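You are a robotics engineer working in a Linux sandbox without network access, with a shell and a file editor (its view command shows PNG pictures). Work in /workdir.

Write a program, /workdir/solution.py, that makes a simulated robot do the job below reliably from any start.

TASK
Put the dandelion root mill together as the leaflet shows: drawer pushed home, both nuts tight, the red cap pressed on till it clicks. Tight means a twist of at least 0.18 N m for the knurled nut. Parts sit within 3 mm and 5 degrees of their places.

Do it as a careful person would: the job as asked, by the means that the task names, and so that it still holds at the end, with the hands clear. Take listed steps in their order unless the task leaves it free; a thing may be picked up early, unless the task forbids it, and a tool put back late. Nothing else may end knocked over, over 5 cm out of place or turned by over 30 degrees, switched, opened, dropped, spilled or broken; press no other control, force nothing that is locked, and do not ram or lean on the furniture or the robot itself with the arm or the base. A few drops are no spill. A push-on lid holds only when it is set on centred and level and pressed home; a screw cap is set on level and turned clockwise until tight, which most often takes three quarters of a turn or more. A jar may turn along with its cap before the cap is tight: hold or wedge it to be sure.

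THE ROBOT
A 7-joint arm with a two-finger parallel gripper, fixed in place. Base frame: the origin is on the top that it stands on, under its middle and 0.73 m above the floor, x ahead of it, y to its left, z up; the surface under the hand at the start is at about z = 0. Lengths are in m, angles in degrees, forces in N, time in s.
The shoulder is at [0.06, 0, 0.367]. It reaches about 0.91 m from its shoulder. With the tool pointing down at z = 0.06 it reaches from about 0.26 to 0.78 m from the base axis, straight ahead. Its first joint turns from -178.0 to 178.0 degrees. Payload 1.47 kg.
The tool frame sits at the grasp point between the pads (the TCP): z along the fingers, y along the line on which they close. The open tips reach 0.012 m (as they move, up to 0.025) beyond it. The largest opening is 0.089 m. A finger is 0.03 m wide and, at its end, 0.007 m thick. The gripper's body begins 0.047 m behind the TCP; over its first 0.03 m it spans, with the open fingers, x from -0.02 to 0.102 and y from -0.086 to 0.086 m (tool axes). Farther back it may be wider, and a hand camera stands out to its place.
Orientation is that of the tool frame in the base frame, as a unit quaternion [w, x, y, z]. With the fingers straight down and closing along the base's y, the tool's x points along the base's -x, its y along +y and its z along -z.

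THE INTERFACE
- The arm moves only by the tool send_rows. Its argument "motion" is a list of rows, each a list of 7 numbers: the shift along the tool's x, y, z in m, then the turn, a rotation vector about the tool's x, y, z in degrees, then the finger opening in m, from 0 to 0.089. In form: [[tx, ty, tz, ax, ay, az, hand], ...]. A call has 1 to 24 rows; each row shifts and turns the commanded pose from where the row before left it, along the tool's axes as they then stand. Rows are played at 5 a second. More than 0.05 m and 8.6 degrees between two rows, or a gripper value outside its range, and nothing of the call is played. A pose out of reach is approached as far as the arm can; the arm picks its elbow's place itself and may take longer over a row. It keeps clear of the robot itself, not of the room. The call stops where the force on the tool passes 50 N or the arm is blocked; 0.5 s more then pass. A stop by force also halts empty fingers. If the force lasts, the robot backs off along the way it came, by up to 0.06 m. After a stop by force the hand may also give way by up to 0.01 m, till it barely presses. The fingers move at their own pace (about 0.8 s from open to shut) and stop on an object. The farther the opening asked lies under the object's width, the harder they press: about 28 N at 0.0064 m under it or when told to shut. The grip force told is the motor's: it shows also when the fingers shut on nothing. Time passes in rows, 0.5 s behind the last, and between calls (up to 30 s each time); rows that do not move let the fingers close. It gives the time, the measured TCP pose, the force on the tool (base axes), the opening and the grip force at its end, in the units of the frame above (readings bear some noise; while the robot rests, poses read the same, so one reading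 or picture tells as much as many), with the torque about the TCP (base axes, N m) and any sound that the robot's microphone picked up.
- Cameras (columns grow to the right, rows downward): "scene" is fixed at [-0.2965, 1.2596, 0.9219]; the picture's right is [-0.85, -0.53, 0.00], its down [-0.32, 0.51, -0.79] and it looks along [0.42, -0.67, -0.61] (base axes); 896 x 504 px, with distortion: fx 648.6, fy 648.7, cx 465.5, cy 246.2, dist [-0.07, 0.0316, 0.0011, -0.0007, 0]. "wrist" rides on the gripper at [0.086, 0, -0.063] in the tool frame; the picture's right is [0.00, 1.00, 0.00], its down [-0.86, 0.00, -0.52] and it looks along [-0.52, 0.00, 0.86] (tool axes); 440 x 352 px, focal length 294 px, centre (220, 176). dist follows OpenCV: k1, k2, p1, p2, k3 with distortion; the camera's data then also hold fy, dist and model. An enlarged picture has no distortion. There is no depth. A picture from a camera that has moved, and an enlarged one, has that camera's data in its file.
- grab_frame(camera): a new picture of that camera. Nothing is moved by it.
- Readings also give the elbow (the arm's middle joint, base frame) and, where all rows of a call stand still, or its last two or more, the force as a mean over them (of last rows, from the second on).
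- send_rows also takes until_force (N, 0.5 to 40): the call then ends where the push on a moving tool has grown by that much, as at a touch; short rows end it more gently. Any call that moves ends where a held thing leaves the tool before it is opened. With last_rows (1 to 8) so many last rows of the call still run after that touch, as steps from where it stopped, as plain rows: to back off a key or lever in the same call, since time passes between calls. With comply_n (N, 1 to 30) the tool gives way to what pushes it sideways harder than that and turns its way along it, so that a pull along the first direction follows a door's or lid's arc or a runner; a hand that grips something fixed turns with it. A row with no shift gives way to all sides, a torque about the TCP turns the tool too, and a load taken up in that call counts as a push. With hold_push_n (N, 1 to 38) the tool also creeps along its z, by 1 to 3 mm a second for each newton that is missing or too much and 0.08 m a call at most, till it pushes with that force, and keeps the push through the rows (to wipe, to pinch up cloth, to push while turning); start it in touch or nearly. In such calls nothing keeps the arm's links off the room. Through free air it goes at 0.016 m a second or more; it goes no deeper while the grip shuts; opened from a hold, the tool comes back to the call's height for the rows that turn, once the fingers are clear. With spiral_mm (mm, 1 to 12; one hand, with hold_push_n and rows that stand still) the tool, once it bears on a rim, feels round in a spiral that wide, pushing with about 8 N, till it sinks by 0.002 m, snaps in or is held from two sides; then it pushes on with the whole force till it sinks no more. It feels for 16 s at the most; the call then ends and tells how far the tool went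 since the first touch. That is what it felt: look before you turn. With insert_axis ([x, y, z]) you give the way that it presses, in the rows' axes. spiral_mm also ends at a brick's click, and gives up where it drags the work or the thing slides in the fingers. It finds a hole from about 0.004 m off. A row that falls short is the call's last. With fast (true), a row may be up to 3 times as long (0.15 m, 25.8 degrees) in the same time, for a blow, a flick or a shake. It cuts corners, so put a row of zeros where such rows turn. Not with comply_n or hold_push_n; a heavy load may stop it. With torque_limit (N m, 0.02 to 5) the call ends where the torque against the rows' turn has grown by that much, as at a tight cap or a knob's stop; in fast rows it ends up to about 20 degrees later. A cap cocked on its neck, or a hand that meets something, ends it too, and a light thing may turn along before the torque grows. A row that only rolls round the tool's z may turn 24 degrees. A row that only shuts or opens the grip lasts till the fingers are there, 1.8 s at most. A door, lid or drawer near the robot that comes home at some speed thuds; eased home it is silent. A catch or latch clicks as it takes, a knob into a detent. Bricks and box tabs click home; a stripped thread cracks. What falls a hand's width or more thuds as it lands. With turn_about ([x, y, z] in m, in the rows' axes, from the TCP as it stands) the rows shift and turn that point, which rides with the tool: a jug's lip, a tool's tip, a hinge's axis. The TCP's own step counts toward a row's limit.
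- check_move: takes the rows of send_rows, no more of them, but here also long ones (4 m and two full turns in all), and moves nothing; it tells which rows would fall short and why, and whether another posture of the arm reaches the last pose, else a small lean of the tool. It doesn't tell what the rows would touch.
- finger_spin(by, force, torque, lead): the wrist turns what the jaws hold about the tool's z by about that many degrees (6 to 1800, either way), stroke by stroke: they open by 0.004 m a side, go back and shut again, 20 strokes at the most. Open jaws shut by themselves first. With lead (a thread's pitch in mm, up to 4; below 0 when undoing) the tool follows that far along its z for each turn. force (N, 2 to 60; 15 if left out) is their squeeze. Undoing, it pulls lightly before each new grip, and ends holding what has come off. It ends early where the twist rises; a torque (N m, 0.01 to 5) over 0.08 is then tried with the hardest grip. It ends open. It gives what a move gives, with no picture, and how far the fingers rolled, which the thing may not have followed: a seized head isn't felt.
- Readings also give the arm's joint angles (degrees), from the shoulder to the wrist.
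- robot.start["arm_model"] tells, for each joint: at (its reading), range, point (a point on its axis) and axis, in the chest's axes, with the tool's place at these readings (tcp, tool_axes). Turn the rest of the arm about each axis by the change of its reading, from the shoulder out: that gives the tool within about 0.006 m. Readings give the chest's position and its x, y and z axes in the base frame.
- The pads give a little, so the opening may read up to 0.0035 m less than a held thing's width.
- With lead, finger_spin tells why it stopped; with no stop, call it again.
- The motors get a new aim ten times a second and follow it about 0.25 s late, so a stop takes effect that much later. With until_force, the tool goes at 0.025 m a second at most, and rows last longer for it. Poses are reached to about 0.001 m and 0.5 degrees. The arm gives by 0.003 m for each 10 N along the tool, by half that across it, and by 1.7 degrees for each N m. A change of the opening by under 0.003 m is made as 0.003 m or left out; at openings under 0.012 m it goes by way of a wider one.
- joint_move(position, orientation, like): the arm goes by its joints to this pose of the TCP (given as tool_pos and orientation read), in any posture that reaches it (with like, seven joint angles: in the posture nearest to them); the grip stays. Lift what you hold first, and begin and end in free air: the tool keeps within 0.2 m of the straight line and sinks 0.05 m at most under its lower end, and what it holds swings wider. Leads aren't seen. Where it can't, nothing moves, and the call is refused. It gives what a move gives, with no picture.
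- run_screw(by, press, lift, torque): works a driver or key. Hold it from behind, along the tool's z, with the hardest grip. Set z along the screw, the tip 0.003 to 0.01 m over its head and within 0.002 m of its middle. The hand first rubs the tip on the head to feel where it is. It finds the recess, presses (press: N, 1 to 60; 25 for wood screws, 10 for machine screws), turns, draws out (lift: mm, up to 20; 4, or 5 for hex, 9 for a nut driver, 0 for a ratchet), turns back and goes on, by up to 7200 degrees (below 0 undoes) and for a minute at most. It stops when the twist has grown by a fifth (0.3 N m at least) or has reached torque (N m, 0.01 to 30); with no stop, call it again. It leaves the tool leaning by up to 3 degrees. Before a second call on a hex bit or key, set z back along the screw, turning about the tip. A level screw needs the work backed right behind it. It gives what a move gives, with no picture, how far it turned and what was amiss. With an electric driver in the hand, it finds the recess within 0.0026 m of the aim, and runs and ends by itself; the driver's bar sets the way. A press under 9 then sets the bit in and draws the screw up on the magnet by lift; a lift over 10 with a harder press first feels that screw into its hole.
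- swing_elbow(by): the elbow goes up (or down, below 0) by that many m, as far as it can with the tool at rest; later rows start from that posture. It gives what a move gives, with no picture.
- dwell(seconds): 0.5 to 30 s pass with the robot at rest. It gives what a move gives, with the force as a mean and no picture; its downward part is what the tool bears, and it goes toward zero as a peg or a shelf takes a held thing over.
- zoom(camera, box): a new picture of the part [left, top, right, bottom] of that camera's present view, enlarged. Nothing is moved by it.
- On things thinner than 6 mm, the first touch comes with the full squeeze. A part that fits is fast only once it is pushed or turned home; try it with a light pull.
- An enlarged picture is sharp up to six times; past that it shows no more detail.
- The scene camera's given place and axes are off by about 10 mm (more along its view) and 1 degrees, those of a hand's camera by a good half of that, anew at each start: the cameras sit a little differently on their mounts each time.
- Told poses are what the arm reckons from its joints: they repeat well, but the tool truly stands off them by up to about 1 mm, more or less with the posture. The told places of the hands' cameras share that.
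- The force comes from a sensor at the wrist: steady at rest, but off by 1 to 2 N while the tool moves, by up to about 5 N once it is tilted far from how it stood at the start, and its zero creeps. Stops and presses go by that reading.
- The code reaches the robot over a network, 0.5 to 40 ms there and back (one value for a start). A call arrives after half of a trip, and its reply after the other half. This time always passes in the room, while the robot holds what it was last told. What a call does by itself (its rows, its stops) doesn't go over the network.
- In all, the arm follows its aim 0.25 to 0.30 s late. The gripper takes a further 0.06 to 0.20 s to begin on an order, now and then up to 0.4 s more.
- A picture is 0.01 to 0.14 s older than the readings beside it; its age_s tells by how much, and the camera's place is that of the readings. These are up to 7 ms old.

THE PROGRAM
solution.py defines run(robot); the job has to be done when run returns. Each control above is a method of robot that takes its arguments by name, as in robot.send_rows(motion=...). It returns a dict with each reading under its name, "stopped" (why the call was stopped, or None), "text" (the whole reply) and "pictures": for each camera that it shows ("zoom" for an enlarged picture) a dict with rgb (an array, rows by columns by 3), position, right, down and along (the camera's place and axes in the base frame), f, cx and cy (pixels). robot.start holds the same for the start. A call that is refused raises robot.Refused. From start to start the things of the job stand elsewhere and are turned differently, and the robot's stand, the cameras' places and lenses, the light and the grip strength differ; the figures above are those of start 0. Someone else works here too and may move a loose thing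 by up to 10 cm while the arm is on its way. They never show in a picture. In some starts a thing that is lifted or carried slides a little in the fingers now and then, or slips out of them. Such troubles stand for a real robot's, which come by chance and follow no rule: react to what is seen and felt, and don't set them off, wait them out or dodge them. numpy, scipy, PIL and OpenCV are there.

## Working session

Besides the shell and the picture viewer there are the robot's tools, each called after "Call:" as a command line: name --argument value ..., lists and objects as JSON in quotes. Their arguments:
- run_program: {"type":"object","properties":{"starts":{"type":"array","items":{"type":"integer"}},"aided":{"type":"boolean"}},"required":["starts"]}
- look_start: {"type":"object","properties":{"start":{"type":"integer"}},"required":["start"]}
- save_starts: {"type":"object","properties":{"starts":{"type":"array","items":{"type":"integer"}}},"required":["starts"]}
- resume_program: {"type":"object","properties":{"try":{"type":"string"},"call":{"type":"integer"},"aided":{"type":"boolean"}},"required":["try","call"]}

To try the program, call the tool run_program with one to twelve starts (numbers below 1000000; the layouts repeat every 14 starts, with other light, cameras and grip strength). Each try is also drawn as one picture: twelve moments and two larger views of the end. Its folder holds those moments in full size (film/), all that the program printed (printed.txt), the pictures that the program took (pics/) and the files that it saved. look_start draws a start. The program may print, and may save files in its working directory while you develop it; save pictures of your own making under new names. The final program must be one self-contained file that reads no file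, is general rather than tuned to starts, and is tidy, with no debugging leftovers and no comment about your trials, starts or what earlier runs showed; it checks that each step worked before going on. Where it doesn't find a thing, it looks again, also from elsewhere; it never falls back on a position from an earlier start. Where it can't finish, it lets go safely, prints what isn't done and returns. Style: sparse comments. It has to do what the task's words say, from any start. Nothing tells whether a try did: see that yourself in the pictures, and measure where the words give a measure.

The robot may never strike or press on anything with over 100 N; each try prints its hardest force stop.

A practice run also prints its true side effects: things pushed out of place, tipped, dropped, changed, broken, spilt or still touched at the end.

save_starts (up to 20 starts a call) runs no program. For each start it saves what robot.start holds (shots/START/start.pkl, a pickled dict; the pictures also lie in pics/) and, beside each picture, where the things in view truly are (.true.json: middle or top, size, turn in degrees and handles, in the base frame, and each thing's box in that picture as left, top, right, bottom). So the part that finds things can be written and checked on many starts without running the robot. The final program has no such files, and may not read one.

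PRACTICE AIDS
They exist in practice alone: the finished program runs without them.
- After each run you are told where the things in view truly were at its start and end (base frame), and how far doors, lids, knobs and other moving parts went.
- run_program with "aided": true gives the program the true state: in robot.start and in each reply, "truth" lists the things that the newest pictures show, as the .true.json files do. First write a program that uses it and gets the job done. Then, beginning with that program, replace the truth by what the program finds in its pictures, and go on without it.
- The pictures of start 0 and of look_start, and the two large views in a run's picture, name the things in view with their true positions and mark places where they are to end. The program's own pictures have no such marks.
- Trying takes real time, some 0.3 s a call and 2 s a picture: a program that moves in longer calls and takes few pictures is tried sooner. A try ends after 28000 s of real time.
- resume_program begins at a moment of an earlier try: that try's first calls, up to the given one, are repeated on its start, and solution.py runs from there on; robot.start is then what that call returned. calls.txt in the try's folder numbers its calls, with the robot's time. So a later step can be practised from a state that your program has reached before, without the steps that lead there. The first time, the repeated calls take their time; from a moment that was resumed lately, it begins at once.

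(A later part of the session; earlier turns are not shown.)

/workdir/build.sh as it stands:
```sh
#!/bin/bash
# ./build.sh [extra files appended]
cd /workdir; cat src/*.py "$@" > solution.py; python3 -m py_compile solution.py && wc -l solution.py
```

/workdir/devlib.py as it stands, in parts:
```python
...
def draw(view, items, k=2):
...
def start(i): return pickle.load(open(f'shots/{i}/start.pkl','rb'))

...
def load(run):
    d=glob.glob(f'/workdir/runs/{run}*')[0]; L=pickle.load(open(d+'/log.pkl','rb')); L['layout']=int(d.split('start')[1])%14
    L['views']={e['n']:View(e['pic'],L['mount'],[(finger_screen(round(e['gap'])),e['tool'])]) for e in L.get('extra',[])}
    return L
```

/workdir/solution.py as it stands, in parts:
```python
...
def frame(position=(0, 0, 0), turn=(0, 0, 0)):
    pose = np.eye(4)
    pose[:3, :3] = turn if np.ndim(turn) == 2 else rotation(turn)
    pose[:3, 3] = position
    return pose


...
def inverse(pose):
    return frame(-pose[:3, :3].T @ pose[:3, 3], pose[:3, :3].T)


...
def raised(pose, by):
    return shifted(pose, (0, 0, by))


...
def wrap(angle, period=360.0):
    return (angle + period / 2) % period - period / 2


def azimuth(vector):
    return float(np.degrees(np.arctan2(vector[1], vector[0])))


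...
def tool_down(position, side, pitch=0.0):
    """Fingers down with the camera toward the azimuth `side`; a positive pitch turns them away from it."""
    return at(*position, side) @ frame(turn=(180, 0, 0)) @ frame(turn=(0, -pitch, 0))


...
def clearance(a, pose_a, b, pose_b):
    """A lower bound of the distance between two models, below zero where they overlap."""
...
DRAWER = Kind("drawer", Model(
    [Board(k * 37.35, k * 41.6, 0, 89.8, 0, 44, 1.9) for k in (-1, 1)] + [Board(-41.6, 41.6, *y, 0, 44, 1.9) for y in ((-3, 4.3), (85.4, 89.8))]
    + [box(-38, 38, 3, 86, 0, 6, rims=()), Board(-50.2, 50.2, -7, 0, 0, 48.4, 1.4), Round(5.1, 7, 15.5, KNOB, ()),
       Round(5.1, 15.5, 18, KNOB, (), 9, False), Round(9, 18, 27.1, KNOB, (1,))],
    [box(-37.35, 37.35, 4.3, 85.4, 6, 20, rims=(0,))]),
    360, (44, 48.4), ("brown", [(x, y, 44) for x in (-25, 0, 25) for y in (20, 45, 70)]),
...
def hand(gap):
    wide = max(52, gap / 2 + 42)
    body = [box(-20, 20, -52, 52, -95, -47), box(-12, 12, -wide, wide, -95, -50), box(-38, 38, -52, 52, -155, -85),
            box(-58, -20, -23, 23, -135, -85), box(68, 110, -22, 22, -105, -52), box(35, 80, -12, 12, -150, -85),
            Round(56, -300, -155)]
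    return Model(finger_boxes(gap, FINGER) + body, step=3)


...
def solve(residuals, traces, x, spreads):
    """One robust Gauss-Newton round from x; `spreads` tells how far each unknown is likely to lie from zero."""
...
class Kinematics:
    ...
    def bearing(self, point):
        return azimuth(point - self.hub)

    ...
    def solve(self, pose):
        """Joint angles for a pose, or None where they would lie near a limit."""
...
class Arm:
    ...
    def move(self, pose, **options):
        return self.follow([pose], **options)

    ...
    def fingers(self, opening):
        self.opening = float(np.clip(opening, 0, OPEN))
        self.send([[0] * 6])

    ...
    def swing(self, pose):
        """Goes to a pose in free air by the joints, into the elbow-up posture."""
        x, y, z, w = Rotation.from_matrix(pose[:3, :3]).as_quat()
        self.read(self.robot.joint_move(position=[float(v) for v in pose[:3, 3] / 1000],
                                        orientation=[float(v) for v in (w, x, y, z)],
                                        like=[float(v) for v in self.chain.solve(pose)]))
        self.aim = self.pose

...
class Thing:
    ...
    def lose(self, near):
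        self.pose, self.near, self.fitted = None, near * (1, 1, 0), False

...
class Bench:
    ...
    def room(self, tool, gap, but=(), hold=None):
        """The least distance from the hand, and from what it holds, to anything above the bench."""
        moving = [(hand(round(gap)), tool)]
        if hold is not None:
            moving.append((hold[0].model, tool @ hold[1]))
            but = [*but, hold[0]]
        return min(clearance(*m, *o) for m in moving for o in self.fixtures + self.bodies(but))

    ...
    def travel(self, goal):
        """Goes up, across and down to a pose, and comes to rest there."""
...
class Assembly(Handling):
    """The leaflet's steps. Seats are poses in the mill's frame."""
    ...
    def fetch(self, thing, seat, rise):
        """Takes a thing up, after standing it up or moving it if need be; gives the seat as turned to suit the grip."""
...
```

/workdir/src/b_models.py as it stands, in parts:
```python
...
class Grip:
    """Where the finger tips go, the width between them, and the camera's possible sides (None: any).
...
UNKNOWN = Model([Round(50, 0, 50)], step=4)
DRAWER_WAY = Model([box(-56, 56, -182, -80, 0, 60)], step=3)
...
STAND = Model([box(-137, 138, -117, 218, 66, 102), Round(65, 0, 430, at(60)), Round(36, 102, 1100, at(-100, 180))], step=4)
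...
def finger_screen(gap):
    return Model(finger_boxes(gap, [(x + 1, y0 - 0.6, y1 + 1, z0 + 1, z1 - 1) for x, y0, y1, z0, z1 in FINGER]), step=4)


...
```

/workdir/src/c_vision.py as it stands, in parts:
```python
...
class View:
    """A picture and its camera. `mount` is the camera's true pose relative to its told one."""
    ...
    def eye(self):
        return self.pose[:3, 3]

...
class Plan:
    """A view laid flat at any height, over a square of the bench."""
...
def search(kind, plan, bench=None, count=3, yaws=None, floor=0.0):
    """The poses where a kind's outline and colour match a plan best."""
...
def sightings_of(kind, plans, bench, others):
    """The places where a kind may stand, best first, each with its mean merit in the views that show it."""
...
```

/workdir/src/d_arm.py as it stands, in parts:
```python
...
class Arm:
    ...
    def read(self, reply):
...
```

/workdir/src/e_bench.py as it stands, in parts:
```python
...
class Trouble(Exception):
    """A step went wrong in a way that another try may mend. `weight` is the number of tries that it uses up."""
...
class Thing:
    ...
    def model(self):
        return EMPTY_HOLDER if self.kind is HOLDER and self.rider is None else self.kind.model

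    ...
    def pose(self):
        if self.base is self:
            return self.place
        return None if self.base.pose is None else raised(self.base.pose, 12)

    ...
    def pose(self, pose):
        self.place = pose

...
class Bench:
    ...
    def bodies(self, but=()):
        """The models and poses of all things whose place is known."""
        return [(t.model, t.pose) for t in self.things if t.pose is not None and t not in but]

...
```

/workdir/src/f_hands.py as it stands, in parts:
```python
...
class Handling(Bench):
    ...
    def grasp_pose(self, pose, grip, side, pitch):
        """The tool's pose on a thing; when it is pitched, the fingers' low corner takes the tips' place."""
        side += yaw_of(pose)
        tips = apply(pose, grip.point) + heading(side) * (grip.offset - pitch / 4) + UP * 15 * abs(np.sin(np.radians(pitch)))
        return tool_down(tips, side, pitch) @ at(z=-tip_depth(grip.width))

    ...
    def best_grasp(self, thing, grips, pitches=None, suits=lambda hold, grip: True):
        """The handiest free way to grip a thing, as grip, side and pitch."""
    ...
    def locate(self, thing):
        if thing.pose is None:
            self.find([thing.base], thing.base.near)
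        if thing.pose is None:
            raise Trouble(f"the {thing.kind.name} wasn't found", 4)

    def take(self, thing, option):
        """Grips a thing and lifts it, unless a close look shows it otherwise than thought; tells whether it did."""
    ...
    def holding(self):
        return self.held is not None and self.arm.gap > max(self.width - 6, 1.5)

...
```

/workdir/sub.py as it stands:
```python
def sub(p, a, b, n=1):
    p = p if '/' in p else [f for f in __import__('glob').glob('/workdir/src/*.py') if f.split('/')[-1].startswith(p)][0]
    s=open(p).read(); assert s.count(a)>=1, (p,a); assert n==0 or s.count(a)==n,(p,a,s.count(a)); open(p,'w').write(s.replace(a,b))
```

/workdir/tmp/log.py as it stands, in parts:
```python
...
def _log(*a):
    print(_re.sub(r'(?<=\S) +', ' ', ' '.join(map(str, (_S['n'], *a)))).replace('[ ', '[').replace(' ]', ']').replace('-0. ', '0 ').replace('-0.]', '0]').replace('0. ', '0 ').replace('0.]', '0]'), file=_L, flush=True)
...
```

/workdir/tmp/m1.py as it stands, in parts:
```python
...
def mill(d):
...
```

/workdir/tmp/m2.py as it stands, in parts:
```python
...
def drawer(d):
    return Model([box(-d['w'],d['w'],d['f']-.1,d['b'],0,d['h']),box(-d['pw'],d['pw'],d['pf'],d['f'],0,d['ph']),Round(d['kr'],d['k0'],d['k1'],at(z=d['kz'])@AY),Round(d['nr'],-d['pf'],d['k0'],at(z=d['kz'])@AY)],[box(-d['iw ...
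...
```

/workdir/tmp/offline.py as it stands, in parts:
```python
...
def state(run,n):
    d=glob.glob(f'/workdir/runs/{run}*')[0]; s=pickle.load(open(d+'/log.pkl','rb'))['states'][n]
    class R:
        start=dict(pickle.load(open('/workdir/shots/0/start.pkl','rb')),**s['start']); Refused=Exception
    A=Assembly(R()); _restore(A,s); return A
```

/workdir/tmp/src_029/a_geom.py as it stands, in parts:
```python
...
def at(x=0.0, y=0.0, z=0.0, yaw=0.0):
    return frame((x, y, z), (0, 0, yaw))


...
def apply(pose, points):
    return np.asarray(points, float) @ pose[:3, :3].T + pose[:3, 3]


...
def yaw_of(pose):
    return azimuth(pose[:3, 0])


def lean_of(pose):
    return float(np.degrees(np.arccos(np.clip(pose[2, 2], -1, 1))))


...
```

```bash
cd /workdir && python3 - <<'EOF'
from sub import sub
sub('f', """        keep_off = self.fixtures + self.bodies([thing]) + [(DRAWER_WAY, self.mill.pose)] * (not self.drawer.fitted)
        next_sides = [grip.sides[0] for grip in (*kind.rightings, *kind.grips)] if kind is not kind.part and kind.period else []
""", """        keep_off = self.fixtures + self.taken_spots + self.bodies([thing]) + [(DRAWER_WAY, self.mill.pose)] * (not self.drawer.fitted)
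        # It is turned so that the wrist can reach each grip that may come next.
        if kind is kind.part:
            next_sides = (0, 180) if kind.period == 360 else ()
        else:
            next_sides = [grip.sides[0] for grip in (*kind.rightings, *kind.grips) if kind.period]
""")
sub('f', """        if arm.pose[2, 3] - tool[2, 3] > 12:
            self.fixtures.append((UNKNOWN, at(*apply(arm.pose @ self.hold, self.held.model.middle)[:2])))
""", """        self.require_hold()
        if arm.pose[2, 3] - tool[2, 3] > 12:
            self.taken_spots.append((UNKNOWN, at(*apply(arm.pose @ self.hold, self.held.model.middle)[:2])))
""")
sub('f', """        thing, tool = self.held, self.arm.pose
        if not self.holding():
            raise Trouble(f"the {thing.kind.name} slipped out of the fingers")
""", """        self.require_hold()
        thing, tool = self.held, self.arm.pose
""")
sub('f', """        return self.held is not None and self.arm.gap > max(self.width - 6, 1.5)
""", """        return self.held is not None and self.arm.gap > max(self.width - 6, 1.5)

    def require_hold(self):
        if not self.holding():
            raise Trouble(f"the {self.held.kind.name} slipped out of the fingers")
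""")
sub('e', """        self.fixtures = [(STAND, np.eye(4))]
""", """        self.fixtures, self.taken_spots = [(STAND, np.eye(4))], []
""")
EOF
grep -n "require_hold\|taken_spots" src/*.py | cut -c1-140; sed -n '60,140p' tmp/log.py | cut -c1-220; cat tmp/drop.py
```

```text
src/e_bench.py:60:        self.fixtures, self.taken_spots = [(STAND, np.eye(4))], []
src/f_hands.py:99:    def require_hold(self):
src/f_hands.py:117:        self.require_hold()
src/f_hands.py:153:        keep_off = self.fixtures + self.taken_spots + self.bodies([thing]) + [(DRAWER_WAY, self.mill.pose)] * (not self.d
src/f_hands.py:172:        self.require_hold()
src/f_hands.py:174:            self.taken_spots.append((UNKNOWN, at(*apply(arm.pose @ self.hold, self.held.model.middle)[:2])))
                          model=([k for k, v in globals().items() if v is model or getattr(v, 'model', None) is model] + [f'{k}.falls[{i}]' for k, v in globals().items() if isinstance(v, Kind) for i, f in enumerate(v.fal
    return r
def _last(): 
    b = _BEST.get(_S['pic']); return f"pic {b['n']} share {b['share']:.2f}" if b else f"pic {_S['pic']} nofit"
def _m(s, p):
    if p is None: return None
    d = inverse(s.mill.pose) @ p; return f"{d[:3,3]} yaw {yaw_of(d):.1f} lean {lean_of(d):.1f}"
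for _n in ('stack', 'shift', 'put_aside', 'find', 'start_nut', 'run_down', 'tighten_nuts', 'fit_crank', 'set_cap', 'press_cap', 'aim_crank', 'slide_drawer_in', 'push_drawer_home', 'recover', 'stand_up'):
    if hasattr(Assembly, _n): _wrap(Assembly, _n, (lambda s, a, r, st: _log('    found', *[(t.kind.name, round(lean_of(t.kind.rest)), _m(s, t.pose)) for t in a[0] if len(a[0]) < 3 or t.pose is None])) if _n == 'find' els
_wrap(Assembly, 'inspect', lambda s, a, r, st: _log('    inspect', r, _last(), _d(st['pose'], a[0].pose), f'FALL {lean_of(a[0].kind.rest):.0f}' if a[0].kind is not a[0].kind.part else ''), 0)
_wrap(Assembly, 'close_on', lambda s, a, r, st: _log('    grip', s.hold[:3, 3], 'gap', round(s.arm.gap, 1), 'q', s.arm.joints[[2, 6]]), 0)
_wrap(Assembly, 'check_hold', lambda s, a, r, st: _log('    hold', r, _last(), s.hold[:3, 3], 'turn', rotvec(s.hold @ inverse(st['hold'])), 'gap', round(s.arm.gap, 1), 'q', s.arm.joints[[2, 6]]), 0)
_wrap(Assembly, 'measure_mill', lambda s, a, r, st: _log('    mill', _last(), _m(s, r)) if _BEST[_S['pic']]['share'] < 0.6 or apart(r, s.mill.pose) > 0.8 else 0, 0)
_wrap(Assembly, 'measure_tip', lambda s, a, r, st: _log('    tip', _last(), _m(s, r)), 0)
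_wrap(Assembly, 'measure', lambda s, a, r, st: _log('    seen', _last(), _m(s, r)), 0)
_wrap(Assembly, 'nut_height', lambda s, a, r, st: _log('    nut', _last(), r and round(r, 2)), 0)
_wrap(Assembly, 'lower', lambda s, a, r, st: _log('    lowered', _m(s, s.arm.pose @ s.hold)), 0)
_wrap(Assembly, 'locate_mill', lambda s, a, r, st: _log('    mill', s.mill.pose[:3, 3], round(yaw_of(s.mill.pose), 1), 'mount', s.mount[:3, 3], rotvec(s.mount)))
_wrap(Assembly, 'mosaic', lambda s, a, r, st: _PICS.append(dict(n=_S['n'], pic=dict(r.picture), tool=s.arm.pose, gap=s.arm.gap)), 0)
_STATES = {}
def _state(A):
    ix = {id(t): k for k, t in enumerate(A.things)}; f = lambda t: None if t is None else ix[id(t)]
    return dict(left=len(A.todo), mount=A.mount.copy(), lens=A.lens, leaflet=getattr(A, 'leaflet', None), colour=A.colour, held=f(A.held), hold=A.hold, width=A.width,
                aim=A.arm.aim, opening=A.arm.opening, clicks=A.arm.clicks, tip=A.tip, cbc=A.clicks_before_cap, nut_tools={f(k): v for k, v in A.nut_tools.items()},
                things=[dict(place=t.place, base=f(t.base), rider=f(t.rider), fitted=t.fitted, misses=t.misses, near=t.near, fall=([t.kind.part] + t.kind.part.falls).index(t.kind)) for t in A.things],
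                start={k: v for k, v in _S['start'].items() if k in ('arm_model', 'chest position')})
def _restore(A, s):
    g = lambda k: None if k is None else A.things[k]
    A.todo = A.todo[-s['left']:]; A.mount[:] = s['mount']; A.lens = s['lens']; A.colour = s['colour']
    A.held, A.hold, A.width = g(s['held']), s['hold'], s['width']; A.arm.aim, A.arm.opening, A.arm.clicks = s['aim'], s['opening'], s['clicks']
    A.tip, A.clicks_before_cap = s['tip'], s['cbc']
    A.nut_tools = {g(k): v for k, v in s['nut_tools'].items()}
    for t, d in zip(A.things, s['things']):
        t.place, t.base, t.rider, t.fitted, t.misses, t.near = d['place'], g(d['base']), g(d['rider']), d['fitted'], d['misses'], d['near']
        t.kind = ([t.kind.part] + t.kind.part.falls)[d.get('fall', 0)]
    A.place_leaflet(s['leaflet'])
def _marked(name, f):
    def g():
        _STATES[_S['n']] = _pk.loads(_pk.dumps(_state(_S['A']))); _log(f"== {name} (t={_S.get('t') or 0:.0f} real={_time.time() - _S['t0']:.0f})")
        try: f()
        except Trouble: raise
        except Exception: _log(_tb.format_exc()); raise
    return g
_init = Assembly.__init__
def _i(self, robot):
    _init(self, robot); _S['A'] = self
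    if _RESUME: _restore(self, _RESUME)
    self.todo = [(n, _marked(n, f)) for n, f in self.todo]
Assembly.__init__ = _i
_t0 = Trouble.__init__
def _t(self, *a):
    _log('TROUBLE', a[0]); _t0(self, *a)
Trouble.__init__ = _t
_run = run
_RESUME = _RESUMES = None
def run(robot):
    global _RESUME
    if _RESUMES: _RESUME = min(_RESUMES, key=lambda s: np.linalg.norm(s['aim'][:3, 3] - np.array(robot.start['tool_pos']) * 1000))
    _S['t0'] = _time.time(); spy = _Spy(robot)
    if _RESUME:
        spy.start = dict(robot.start, **_RESUME['start']); _S['n'] = _RESUME['n']
        if 'wrist' not in spy.start.get('pictures', {}): spy.start['pictures'] = spy.grab_frame(camera='wrist')['pictures']
    _S['start'] = spy.start
    try:
        _run(spy)
    except Exception:
        _log(_tb.format_exc()); print(_tb.format_exc()[-600:])
    finally:
        A = _S['A']
        _pk.dump(dict(pics=list(_BEST.values()), mill=A.mill.pose, mount=A.mount, states=_STATES, extra=_PICS), open('log.pkl', 'wb'))
        _log('end t', _S.get('t'), 'real', round(_time.time() - _S['t0']), 'MB', __import__('resource').getrusage(0).ru_maxrss // 1024)

# ======== dev fault injection
_RNG = None; _DROP = dict(armed=False, done=set())
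_lift = Assembly.lift
def _lift2(self):
    global _RNG
    if _RNG is None: _RNG = np.random.default_rng(int(abs(self.mount[:3, 3].sum()) * 1e4))
    _lift(self); t = self.held
    if t not in _DROP['done']:
        _DROP['done'].add(t); _DROP['armed'] = _RNG.random() < _CHANCE.get(t.kind.name, 0.5)
Assembly.lift = _lift2
_send = Arm.send
def _send2(self, rows, **options):
    if not (_DROP['armed'] and len(rows) > 5 and not options): return _send(self, rows, **options)
    _DROP['armed'] = False; k = int(_RNG.integers(3, min(14, len(rows) - 2))); A = _S['A']
    motion = [[float(v) for v in (*row, (self.opening if j < k else min(89, self.opening + 25)) / 1000)] for j, row in enumerate(rows[:k + 3])]
    self.read(self.robot.send_rows(motion=motion)); self.aim = self.pose; _send(self, [[0] * 6])
    _log('DROPPED', A.held.kind.name, apply(inverse(A.mill.pose), self.pose[:3, 3])); self.stopped = 'dropped'
Arm.send = _send2
_find = Assembly.find
_NM = {'hopper': 'mill hopper', 'bridge': 'bearing bridge', 'nut': 'knurled nut', 'collar': 'spacer collar', 'cap': 'spindle cap', 'crank': 'mill crank', 'spindle': 'burr spindle', 'ring burr': 'ring burr', 'drawer': 'grounds drawer'}
def _find2(self, things, near=None):
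    _find(self, things, near)
    if len(things) == 1:
        self.robot.grab_frame(camera='scene'); t = _S.get('truth') or []; t = t['things'] if isinstance(t, dict) else t
        for x in t:
            if x['name'] == _NM.get(things[0].kind.name): _log('    truth', apply(inverse(self.mill.pose), np.array(x['centre']) * 1000), 'tilt', x.get('tilt'), '| mine', None if things[0].pose is None else apply(inverse(self.mill.pose), things[0].middle))
Assembly.find = _find2
_CHANCE = {'spindle': 0.8, 'hopper': 0.7, 'bridge': 0.7, 'ring burr': 0.7, 'nut': 0.25, 'drawer': 0.5}
```

```bash
cd /workdir && cat tmp/offline.py && cat > tmp/tip.py <<'EOF'


# ======== dev harness: lays a part down tipped before its step
def _tip_plan(A, thing, fall, short=12):
    chain = A.arm.chain
    for place in apply(A.mill.pose, [(x, y, 0) for x in range(-270, 331, 30) for y in range(-340, 61, 30)]):
        place = place * (1, 1, 0)
        if not 430 < np.linalg.norm(place - chain.hub) < 680: continue
        for yaw in range(0, 360, 15):
            lie = at(*place, yaw) @ frame(-fall.model.middle * (1, 1, 0)) @ frame(turn=(0, -short, 0)) @ fall.rest
            lie = raised(lie, 2 - apply(lie, thing.model.cloud)[:, 2].min())
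            tool = lie @ inverse(A.hold)
            if abs(wrap(azimuth(tool[:3, 2]) - chain.bearing(place))) > 50: continue
            low = apply(tool, hand(round(A.width + 20)).cloud)[:, 2].min()
            if low < -15: continue
            tool = raised(tool, max(0, 6 - low))
            way = [tool, tool @ at(z=-50), raised(tool @ at(z=-50), 120), raised(tool, 120)]
            if all(chain.solve(p) is not None for p in way) and all(A.room(p, A.width + 20, [thing]) > 15 for p in way) and min(clearance(thing.model, lie, *o) for o in A.fixtures + A.bodies([thing])) > 35:
                return place, way
def _tipped(A, thing, k):
    A.fetch(thing, frame((0, -152, 27.5), (-7, 0, 0)), 40); chain = A.arm.chain
    for fall in (thing.kind.falls * 2)[k:k + 3]:
        plan = _tip_plan(A, thing, fall)
        if plan:
            place, way = plan
            A.travel(at(*place, chain.bearing(place)) @ tool_down((0, 0, 300), 0)); A.arm.swing(way[3]); A.arm.move(way[0], step=15)
            A.arm.fingers(A.width + 20); A.arm.move(way[1], step=15); A.arm.move(way[2], step=25)
            A.arm.swing(at(*place, chain.bearing(place)) @ tool_down((-60, 0, 320), 0))
            A.held = None; thing.lose(place); _log('TIPPED', thing.kind.name, thing.kind.falls.index(fall))
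            return
    _log('NO TIP')
_i2 = Assembly.__init__
def _i3(self, robot):
    _i2(self, robot)
    k = int(abs(robot.start['tool_pos'][0]) * 1e4) % 3
    self.todo.insert(2, ('tip', lambda: _tipped(self, self.drawer, k))); del self.todo[5:]
Assembly.__init__ = _i3
EOF
./build.sh tmp/log.py tmp/tip.py && cat > tmp/q2.py <<'EOF'
import sys; sys.path.insert(0,'tmp')
from offline import *
import solution as S, numpy as np
for run,call in (('034_start2',60),('034_start7',62),('034_start9',79)):
    A = state(run, call)
    print(run, [ (None if (p:=S._tip_plan(A, A.drawer, f)) is None else p[0].round()) for f in S.DRAWER.falls])
EOF
timeout 500 ./py tmp/q2.py 2>&1 | tail
```

```text
import pickle, sys, glob, numpy as np, os
_cwd=os.getcwd(); os.chdir('/tmp')
exec(''.join(open(f).read() for f in sorted(glob.glob('/workdir/src/*.py')))+open('/workdir/tmp/log.py').read())
os.chdir(_cwd)
def state(run,n):
    d=glob.glob(f'/workdir/runs/{run}*')[0]; s=pickle.load(open(d+'/log.pkl','rb'))['states'][n]
    class R:
        start=dict(pickle.load(open('/workdir/shots/0/start.pkl','rb')),**s['start']); Refused=Exception
    A=Assembly(R()); _restore(A,s); return A
1991 solution.py
034_start2 [None, None, None]
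034_start7 [None, None, array([650., 332.,   0.])]
034_start9 [None, None, None]
```

```bash
cd /workdir && python3 - <<'EOF'
s=open('tmp/tip.py').read()
s=s.replace("short=12","short=10").replace("tool = raised(tool, max(0, 6 - low))","tool = raised(tool, max(10, 6 - low))").replace("if low < -15: continue","if low < -35: continue").replace("430 < np.linalg.norm(place - chain.hub) < 680","400 < np.linalg.norm(place - chain.hub) < 760")
s=s.replace("if all(chain.solve(p) is not None for p in way) and all(","_CNT[0] += 1; ok = all(chain.solve(p) is not None for p in way); _CNT[1] += ok\n            if ok and all(").replace("def _tip_plan","_CNT = [0, 0]\ndef _tip_plan")
open('tmp/tip.py','w').write(s)
EOF
./build.sh tmp/log.py tmp/tip.py && cat > tmp/q2.py <<'EOF'
import sys; sys.path.insert(0,'tmp')
from offline import *
exec(open('/workdir/tmp/tip.py').read().split('_i2 =')[0])
for run,call in (('034_start2',60),('034_start7',62),('034_start9',79)):
    A = state(run, call)
    for f in DRAWER.falls:
        _CNT[:]=0,0
        p=_tip_plan(A, A.drawer, f); print(run, A.hold[:3,3].round(), None if p is None else p[0].round(), _CNT)
EOF
timeout 550 ./py tmp/q2.py 2>&1 | tail
```

```text
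1993 solution.py
034_start2 [21.  1. 57.] None [1143, 9]
034_start2 [21.  1. 57.] None [1144, 0]
034_start2 [21.  1. 57.] None [1145, 14]
034_start7 [20.  1. 57.] None [1007, 4]
034_start7 [20.  1. 57.] None [1005, 0]
034_start7 [20.  1. 57.] None [1006, 4]
034_start9 [-20.  -1.  58.] None [0, 0]
034_start9 [-20.  -1.  58.] None [1022, 7]
034_start9 [-20.  -1.  58.] None [1022, 7]
```

```bash
cd /workdir && python3 - <<'EOF'
s=open('tmp/tip.py').read()
s=s.replace("            if abs(wrap(azimuth(tool[:3, 2]) - chain.bearing(place))) > 50: continue\n","            if tool[2, 2] > -0.55: continue\n")
s=s.replace("    A.fetch(thing, frame((0, -152, 27.5), (-7, 0, 0)), 40); chain = A.arm.chain\n","""    chain = A.arm.chain
    grips = [Grip((0, -1.4, 30), 11.3, (0, 180))] if k < 2 else [Grip((x, 45, 25), 4.5, (90, 270)) for x in (-39.5, 39.5)]
    for _ in range(4):
        option = A.best_grasp(thing, grips, (-40, 40, -35, 35), suits=lambda hold, grip: k < 2 or inverse(hold)[1, 2] > 0)
        if option is None: return _log('NO GRIP')
        if A.take(thing, option): break
""").replace("short=10","short=4").replace("400 < np.linalg.norm(place - chain.hub) < 760","330 < np.linalg.norm(place - chain.hub) < 640")
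open('tmp/tip.py','w').write(s)
EOF
./build.sh tmp/log.py tmp/tip.py && cat > tmp/q2.py <<'EOF'
import sys; sys.path.insert(0,'tmp')
from offline import *
exec(open('/workdir/tmp/tip.py').read().split('_i2 =')[0])
for run,call in (('034_start2',60),('034_start7',62),('034_start9',79)):
  for k in (0,2):
    A = state(run, call); thing=A.drawer; A.held=None
    grips = [Grip((0, -1.4, 30), 11.3, (0, 180))] if k < 2 else [Grip((x, 45, 25), 4.5, (90, 270)) for x in (-39.5, 39.5)]
    option = A.best_grasp(thing, grips, (-40, 40, -35, 35), suits=lambda hold, grip: k < 2 or inverse(hold)[1, 2] > 0)
    if option is None: print(run,k,'no grip'); continue
    A.hold=inverse(A.grasp_pose(thing.pose,*option))@thing.pose; A.width=option[0].width
    for f in DRAWER.falls:
        _CNT[:]=0,0
        p=_tip_plan(A, A.drawer, f); print(run, k, option[1:], None if p is None else p[0].round(), _CNT)
EOF
timeout 550 ./py tmp/q2.py 2>&1 | tail -20
```

```text
1998 solution.py
034_start2 0 (180, 35) [521.  33.  -0.] [2828, 232]
034_start2 0 (180, 35) None [0, 0]
034_start2 0 (180, 35) None [0, 0]
034_start2 2 (270, 35) None [0, 0]
034_start2 2 (270, 35) None [0, 0]
034_start2 2 (270, 35) [521.  33.  -0.] [2828, 214]
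034_start7 0 (180, 35) [500.  62.   0.] [2780, 186]
034_start7 0 (180, 35) None [0, 0]
034_start7 0 (180, 35) None [0, 0]
034_start7 2 (270, 35) None [0, 0]
034_start7 2 (270, 35) None [0, 0]
034_start7 2 (270, 35) [500.  92.   0.] [2798, 171]
034_start9 0 (0, -35) [370. 131.  -0.] [838, 533]
034_start9 0 (0, -35) None [0, 0]
034_start9 0 (0, -35) None [0, 0]
034_start9 2 (90, -35) None [0, 0]
034_start9 2 (90, -35) None [0, 0]
034_start9 2 (90, -35) [129. 340.  -0.] [61, 45]
```

Call:
run_program --starts '[2,9,0,4]' --aided true

```text
start 2: the program ran to its end; ended at 672 s after 435 calls; force stops 0; side effects: none; picture: runs/035_start2/film.png
truly, at the start (base frame, m): grounds drawer middle [0.312, 0.133, 0.024], turned 157.0 degrees; ring burr middle [0.772, 0.16, 0.011], turned -78.0 degrees; burr spindle middle [0.538, 0.352, 0.073], turned 7.0 degrees; mill hopper middle [0.16, 0.406, 0.023], turned 25.0 degrees; bearing bridge middle [0.531, 0.239, 0.01], turned 28.0 degrees; spacer collar middle [0.008, 0.283, 0.008], turned -77.0 degrees; mill crank middle [0.654, 0.368, 0.017], turned 119.0 degrees; knurled nut middle [0.692, 0.239, 0.008], turned -32.0 degrees; knurled nut middle [0.466, 0.101, 0.008], turned -10.0 degrees; spindle cap middle [0.088, 0.31, 0.009], turned 91.0 degrees; spindle holder middle [0.538, 0.352, 0.01], turned 7.0 degrees; mill leaflet middle [0.686, 0.56, 0.133], turned 1.0 degrees
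truly, at the end (base frame, m): grounds drawer middle [0.517, 0.026, 0.047], turned -163.0 degrees; ring burr middle [0.772, 0.16, 0.011], turned -78.0 degrees; burr spindle middle [0.538, 0.352, 0.073], turned 7.0 degrees; mill hopper middle [0.16, 0.406, 0.023], turned 25.0 degrees; bearing bridge middle [0.531, 0.239, 0.01], turned 28.0 degrees; spacer collar middle [0.008, 0.283, 0.008], turned -77.0 degrees; mill crank middle [0.654, 0.368, 0.017], turned 119.0 degrees; knurled nut middle [0.692, 0.239, 0.008], turned -32.0 degrees; knurled nut middle [0.466, 0.101, 0.008], turned -10.0 degrees; spindle cap middle [0.088, 0.31, 0.009], turned 91.0 degrees; mill leaflet middle [0.686, 0.56, 0.133], turned 1.0 degrees; spindle holder middle [0.538, 0.352, 0.01], turned 7.0 degrees
the drawer in its slot: the drawer wasn't found
the drawer in its slot: the drawer wasn't found
the drawer in its slot: the drawer wasn't found
Not done: the drawer in its slot; the drawer pushed home

start 9: the program ran to its end; ended at 697 s after 445 calls; force stops 0; side effects: none; picture: runs/035_start9/film.png
truly, at the start (base frame, m): grounds drawer middle [0.226, 0.147, 0.024], turned -5.0 degrees; ring burr middle [0.44, 0.084, 0.011], turned -134.0 degrees; burr spindle middle [0.506, 0.32, 0.073], turned 14.0 degrees; mill hopper middle [0.207, 0.459, 0.023], turned 161.0 degrees; bearing bridge middle [0.616, 0.196, 0.01], turned 156.0 degrees; spacer collar middle [0.206, 0.278, 0.008], turned 143.0 degrees; mill crank middle [0.656, 0.393, 0.017], turned 9.0 degrees; knurled nut middle [0.507, 0.408, 0.008], turned -74.0 degrees; knurled nut middle [0.755, 0.27, 0.008], turned 158.0 degrees; spindle cap middle [0.054, 0.464, 0.009], turned -179.0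 degrees; flower sign middle [-0.075, 0.365, 0.038], turned 0.0 degrees; lettuce sign middle [-0.075, 0.309, 0.038], turned 0.0 degrees; leaf sign middle [-0.135, 0.365, 0.038], turned 0.0 degrees; root sign middle [-0.135, 0.309, 0.038], turned 0.0 degrees; sign holder middle [-0.105, 0.337, 0.01], turned 0.0 degrees
truly, at the end (base frame, m): grounds drawer middle [0.524, -0.004, 0.047], turned -24.0 degrees; ring burr middle [0.44, 0.084, 0.011], turned -134.0 degrees; burr spindle middle [0.506, 0.32, 0.073], turned 14.0 degrees; bearing bridge middle [0.616, 0.196, 0.01], turned 156.0 degrees; spacer collar middle [0.206, 0.278, 0.008], turned 143.0 degrees; mill crank middle [0.656, 0.393, 0.017], turned 9.0 degrees; knurled nut middle [0.507, 0.408, 0.008], turned -74.0 degrees; knurled nut middle [0.755, 0.27, 0.008], turned 158.0 degrees; mill leaflet middle [0.645, 0.544, 0.133], turned 1.0 degrees; spindle holder middle [0.506, 0.32, 0.01], turned 14.0 degrees
the drawer in its slot: the drawer wasn't found
the drawer in its slot: the drawer wasn't found
the drawer in its slot: the drawer wasn't found
Not done: the drawer in its slot; the drawer pushed home

start 0: the program ran to its end; ended at 130 s after 75 calls; force stops 0; side effects: none; picture: runs/035_start0/film.png
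truly, at the start (base frame, m): grounds drawer middle [0.231, 0.592, 0.024], turned 56.0 degrees; ring burr middle [0.293, 0.183, 0.011], turned 175.0 degrees; burr spindle middle [0.494, 0.381, 0.073], turned -105.0 degrees; mill hopper middle [0.486, 0.571, 0.023], turned -77.0 degrees; bearing bridge middle [0.397, 0.141, 0.01], turned -107.0 degrees; spacer collar middle [0.268, 0.701, 0.008], turned -103.0 degrees; mill crank middle [0.192, 0.334, 0.017], turned 146.0 degrees; knurled nut middle [0.203, 0.099, 0.008], turned -96.0 degrees; knurled nut middle [0.289, 0.113, 0.008], turned 96.0 degrees; spindle cap middle [0.357, 0.721, 0.009], turned 24.0 degrees
truly, at the end (base frame, m): grounds drawer middle [0.134, 0.475, 0.024], turned 131.0 degrees; ring burr middle [0.293, 0.183, 0.011], turned 175.0 degrees; burr spindle middle [0.494, 0.381, 0.073], turned -105.0 degrees; mill hopper middle [0.486, 0.571, 0.023], turned -77.0 degrees; bearing bridge middle [0.397, 0.141, 0.01], turned -107.0 degrees; spacer collar middle [0.268, 0.701, 0.008], turned -103.0 degrees; mill crank middle [0.192, 0.334, 0.017], turned 146.0 degrees; knurled nut middle [0.203, 0.099, 0.008], turned -96.0 degrees; knurled nut middle [0.289, 0.113, 0.008], turned 96.0 degrees; spindle cap middle [0.357, 0.721, 0.009], turned 24.0 degrees
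tip: the arm didn't get where it was sent (stopped in row 11: the held thing left the tool; the commanded pose is now the measured one)
tip: 'NoneType' object is not subscriptable
tip: 'NoneType' object is not subscriptable
tip: 'NoneType' object is not subscriptable
tip: 'NoneType' object is not subscriptable
tip: 'NoneType' object is not subscriptable
tip: 'NoneType' object is not subscriptable
tip: 'NoneType' object is not subscriptable
tip: 'NoneType' object is not subscriptable
tip: 'NoneType' object is not subscriptable
Not done: tip; the drawer in its slot; the drawer pushed home

start 4: the program ran to its end; ended at 160 s after 85 calls; force stops 0; side effects: none; picture: runs/035_start4/film.png
truly, at the start (base frame, m): grounds drawer middle [0.354, 0.533, 0.024], turned 5.0 degrees; ring burr middle [0.637, 0.113, 0.011], turned 99.0 degrees; burr spindle middle [0.551, 0.416, 0.073], turned -5.0 degrees; mill hopper middle [0.225, 0.424, 0.023], turned 166.0 degrees; bearing bridge middle [0.54, 0.207, 0.01], turned -153.0 degrees; spacer collar middle [0.296, 0.159, 0.008], turned -76.0 degrees; mill crank middle [0.657, 0.357, 0.017], turned -55.0 degrees; knurled nut middle [0.444, 0.233, 0.008], turned 124.0 degrees; knurled nut middle [0.763, 0.243, 0.008], turned -100.0 degrees; spindle cap middle [0.422, 0.188, 0.009], turned -32.0 degrees; spindle holder middle [0.551, 0.416, 0.01], turned -5.0 degrees; lettuce sign middle [-0.025, 0.359, 0.038], turned 0.0 degrees; flower sign middle [-0.025, 0.415, 0.038], turned 0.0 degrees
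truly, at the end (base frame, m): grounds drawer middle [0.42, 0.353, 0.034], turned 0.0 degrees; ring burr middle [0.637, 0.113, 0.011], turned 99.0 degrees; burr spindle middle [0.551, 0.416, 0.073], turned -5.0 degrees; mill hopper middle [0.225, 0.424, 0.023], turned 166.0 degrees; bearing bridge middle [0.54, 0.207, 0.01], turned -153.0 degrees; spacer collar middle [0.296, 0.159, 0.008], turned -76.0 degrees; mill crank middle [0.657, 0.357, 0.017], turned -55.0 degrees; knurled nut middle [0.444, 0.233, 0.008], turned 124.0 degrees; knurled nut middle [0.763, 0.243, 0.008], turned -100.0 degrees; spindle cap middle [0.422, 0.188, 0.009], turned -32.0 degrees; spindle holder middle [0.551, 0.416, 0.01], turned -5.0 degrees
The mill is put together.
```

```bash
cd /workdir && for s in 2 9 4; do echo "--- $s"; grep -v "^[0-9]*  *send\|elbow" runs/035_start$s/log.txt | cut -c1-150 | sed -n '6,16p'; done; cat tmp/c3.py; ./py - <<'EOF'
import pickle
for s in (2,9):
    d=pickle.load(open(f'/workdir/runs/035_start{s}/log.pkl','rb')); print(list(d['states']), [e['n'] for e in d['extra']][:12])
EOF
```

```text
--- 2
55 inspect True pic 55 share 0.73 [1.2 0 -0.2] [0 0 -0.2] 
59 grip [29.6 1.4 51.2] gap 11.1 q [-1.6 14.7]
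68 TIPPED drawer 0
68 == the drawer in its slot (t=134 real=205)
68 find
188 found ('drawer', 0, None)
188 TROUBLE the drawer wasn't found
188 recover
189 == the drawer in its slot (t=309 real=993)
189 find
309 found ('drawer', 0, None)
--- 9
56 inspect True pic 56 share 0.56 [2.2 80 -0.1] [0 0 -178.6] 
60 inspect True pic 60 share 0.87 [0.3 82.3 0] [0 0 179.9] 
64 inspect True pic 64 share 0.79 [-0.4 -0.3 -0.3] [0 0 -0.1] 
68 grip [28.3 -1.4 50.9] gap 10.8 q [-4.7 3.9]
77 TIPPED drawer 1
77 == the drawer in its slot (t=149 real=223)
77 find
199 found ('drawer', 0, None)
199 TROUBLE the drawer wasn't found
199 recover
200 == the drawer in its slot (t=329 real=1046)
--- 4
54 NO GRIP
54 == the drawer in its slot (t=70 real=157)
58 inspect True pic 58 share 0.84 [-0.1 -0.7 -1.2] [0 0 0.1] 
62 grip [18.9 -1.4 58.5] gap 11.1 q [0.9 57.9]
66 hold True pic 66 share 0.77 [19.2 -0.6 58.5] turn [0.2 0.3 0.3] gap 10.8 q [-7.3 42.8]
67 mill pic 67 share 0.00 [0 0 0] yaw 0.0 lean 0.0
74 == the drawer pushed home (t=137 real=209)
82 dwell m=[0.5 -92.4 47.8] F=[-1.4 -13.3 3.6] Tz=0.03 g=0.0 
84 seen pic 84 share 0.93 [0.8 -50.1 10] yaw 0.2 lean 0.1
85 end t 160.0 real 230 MB 195
exec(open('/workdir/tmp/offline.py').read())
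from devlib import draw
ims=[]
def case(run,after,who,count=4):
    L=pickle.load(open(glob.glob(f'runs/{run}*')[0]+'/log.pkl','rb')); n=max(k for k in L['states'] if k<=after)
    A=state(run,n); t=who(A); t.lose(np.zeros(3)); ex=[e for e in L['extra'] if e['n']>after][:count]
    plans=[Plan(v,v.eye,420) for v in (View(e['pic'],L['mount'],[(finger_screen(0),e['tool'])]) for e in ex)]
    others=A.fixtures+A.bodies(); m,pose,kind=A.identify(t,plans,others); out=[]
    for p in plans:
        mm,ps=rate(kind,pose,p.view,A.colour,others)
        if mm is None: continue
        sp=apply(ps,kind.paint[1]); pa=likeness(kind.paint[0],p.view.sample(p.view.project(sp)),A.colour).mean(); out.append((round(mm,2),round(float(pa),2)))
        if len(out)<=2:
            c=(p.view.project(apply(ps,kind.model.middle))*1.7).astype(int)
            ims.append(np.pad(draw(p.view,[(kind.model,ps)],1.7),((170,170),(170,170),(0,0)))[c[1]:c[1]+340,c[0]:c[0]+340])
    print(run,t.kind.name,round(lean_of(kind.rest)),round(m,2),out)
if __name__=='__main__':
    case('032_start47',315,lambda A:A.crank)
    n=[int(l.split()[0]) for l in open('runs/032_start55/log.txt') if '== the hopper' in l][1]
    case('032_start55',n,lambda A:A.hopper)
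    case('031_start45',383,lambda A:A.crank)
    n=[int(l.split()[0]) for l in open('runs/032_start49/log.txt') if '== the left nut (' in l][1]
    case('032_start49',n,lambda A:A.nuts[0])
    while len(ims)%4: ims.append(ims[0]*0)
    cv2.imwrite('tmp/m.png',np.vstack([np.hstack(ims[i:i+4]) for i in range(0,len(ims),4)]))
[0, 16, 68, 189, 310] [23, 30, 37, 44, 51, 75, 82, 89, 96, 103, 110, 117]
[0, 17, 77, 200, 321] [24, 31, 38, 45, 52, 84, 91, 98, 105, 112, 119, 126]
```

```bash
cd /workdir && cat > tmp/q3.py <<'EOF'
exec(open('/workdir/tmp/offline.py').read())
from devlib import draw
ims=[]
for run,n in (('035_start2',68),('035_start9',77)):
    L=pickle.load(open(glob.glob(f'runs/{run}*')[0]+'/log.pkl','rb')); A=state(run,n); t=A.drawer
    ex=[e for e in L['extra'] if e['n']>n][:2]
    plans=[Plan(v,v.eye,420) for v in (View(e['pic'],L['mount'],[(finger_screen(0),e['tool'])]) for e in ex)]
    others=A.fixtures+A.bodies()
    for kind in t.kinds:
        s=sightings_of(kind,plans,A.colour,others); print(run, round(lean_of(kind.rest)), [(round(m,2),p[:2,3].round(),round(yaw_of(p))) for m,p in s[:2]], [ (p[:2,3].round(),round(yaw_of(p))) for p in search(kind,plans[0],A.colour)])
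    for p in plans: ims.append(cv2.resize(draw(p.view,[],1.0),(600,480)))
cv2.imwrite('tmp/m.png',np.vstack([np.hstack(ims[:2]),np.hstack(ims[2:])]))
EOF
timeout 550 ./py tmp/q3.py 2>&1 | tail -20 | cut -c1-260
```

```text
035_start2 0 [] []
035_start2 90 [] [(array([323., 269.]), -95), (array([429., 209.]), 80)]
035_start2 90 [] [(array([411., 257.]), -100)]
035_start2 90 [] [(array([369., 209.]), 95), (array([455.,  50.]), 85), (array([520.,  53.]), 105)]
035_start9 0 [] []
035_start9 90 [] [(array([491., 166.]), 85), (array([433., 168.]), 90), (array([320., 229.]), -90)]
035_start9 90 [] [(array([368., 171.]), 90), (array([488., 205.]), -100), (array([317., 183.]), 90)]
035_start9 90 [] [(array([429., 165.]), 90), (array([376., 169.]), 85), (array([478., 163.]), 85)]
```

View /workdir/tmp/m.png

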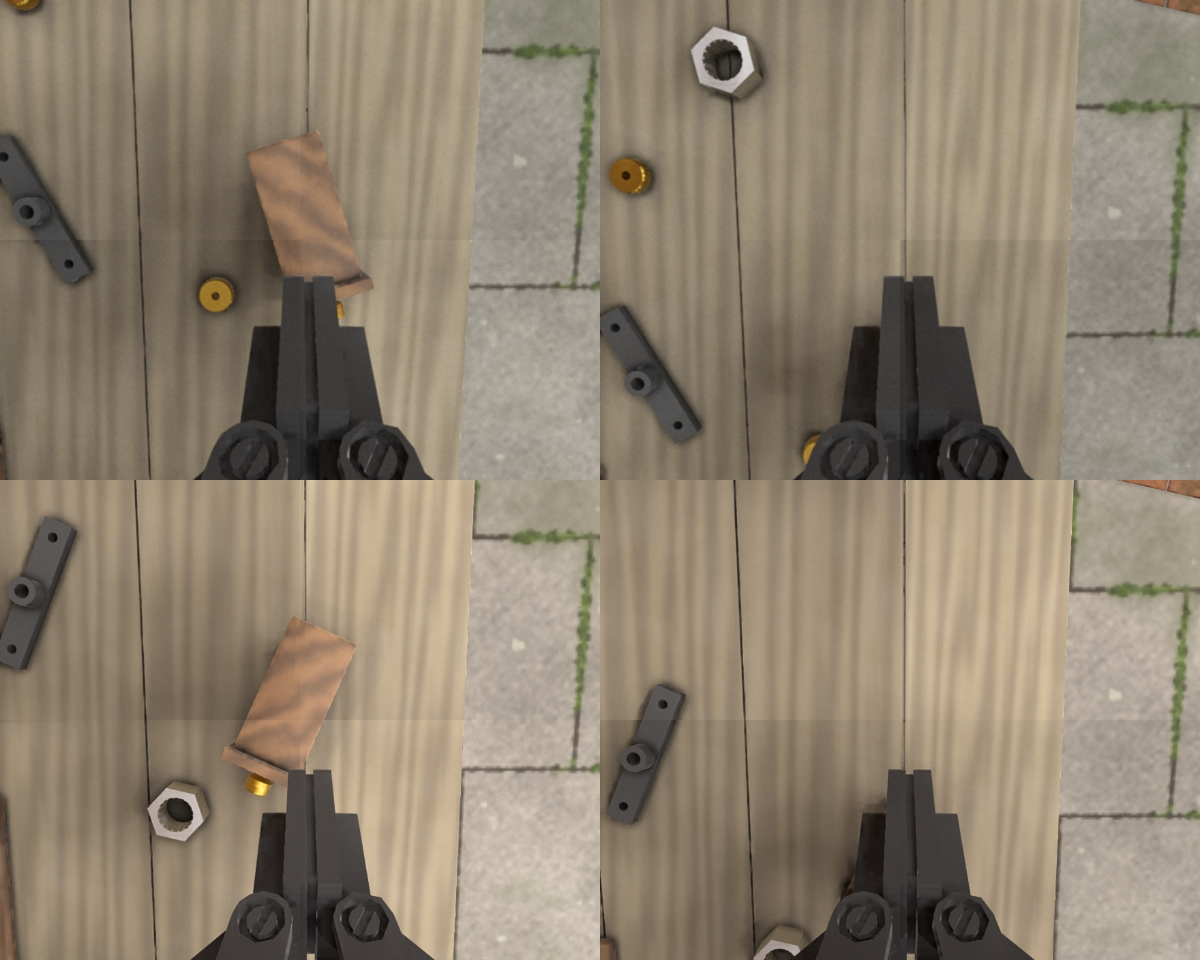

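```bash
cd /workdir && python3 - <<'EOF'
from sub import sub
sub('c', """        "pine": lambda""", """        "cherry": lambda: np.minimum((red - 0.05) / 0.02, (0.1 - yellow) / 0.04),
        "pine": lambda""")
sub('b', "turn=(50 * k, 0, 0)) for k in (-1, 1)], yaw=spin)", "turn=(50 * k, 0, 0)) for k in (-1, 1)], yaw=spin, colour=\"cherry\")")
EOF
sed -i 's/\[:2\]$/[:1]/; s/^cv2.imwrite.*//' tmp/q3.py; timeout 550 ./py tmp/q3.py 2>&1 | tail -20 | cut -c1-260
```

```text
035_start2 0 [] []
035_start2 90 [(0.65, array([481.,  40.]), -73)] [(array([479.,  38.]), -70), (array([602.,  35.]), 110), (array([329., 269.]), -95)]
035_start2 90 [(0.63, array([494.,  -1.]), 107), (0.31, array([516.,   5.]), 107)] [(array([496.,  -5.]), 110), (array([589.,  77.]), -70), (array([417., 254.]), -100)]
035_start2 90 [] [(array([534.,  58.]), -75)]
035_start9 0 [] []
035_start9 90 [(0.65, array([502.,  24.]), -114), (0.33, array([559., -49.]), 65)] [(array([504.,  27.]), -115), (array([374., 217.]), -90), (array([323., 229.]), -90)]
035_start9 90 [(0.69, array([484., -15.]), 66), (0.31, array([587., -13.]), -115)] [(array([484., -14.]), 65), (array([368., 171.]), 90), (array([494., 205.]), -100)]
035_start9 90 [] [(array([417., 165.]), 90), (array([556.,   2.]), -115), (array([364., 169.]), 85)]
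```

```bash
cd /workdir && sed -i 's/^    chain = A.arm.chain\n    grips/XX/' tmp/tip.py && python3 - <<'EOF'
s=open('tmp/tip.py').read()
s=s.replace("    for _ in range(4):\n        option","    for _ in range(4):\n        A.locate(thing); option")
open('tmp/tip.py','w').write(s)
EOF
./build.sh tmp/log.py tmp/tip.py; rm -rf runs/034_start0/pics runs/035_start2/pics runs/035_start9/pics; df -h /workdir | tail -1
```

```text
1999 solution.py
/dev/vda        252G  6.6G   75G   9% /
```

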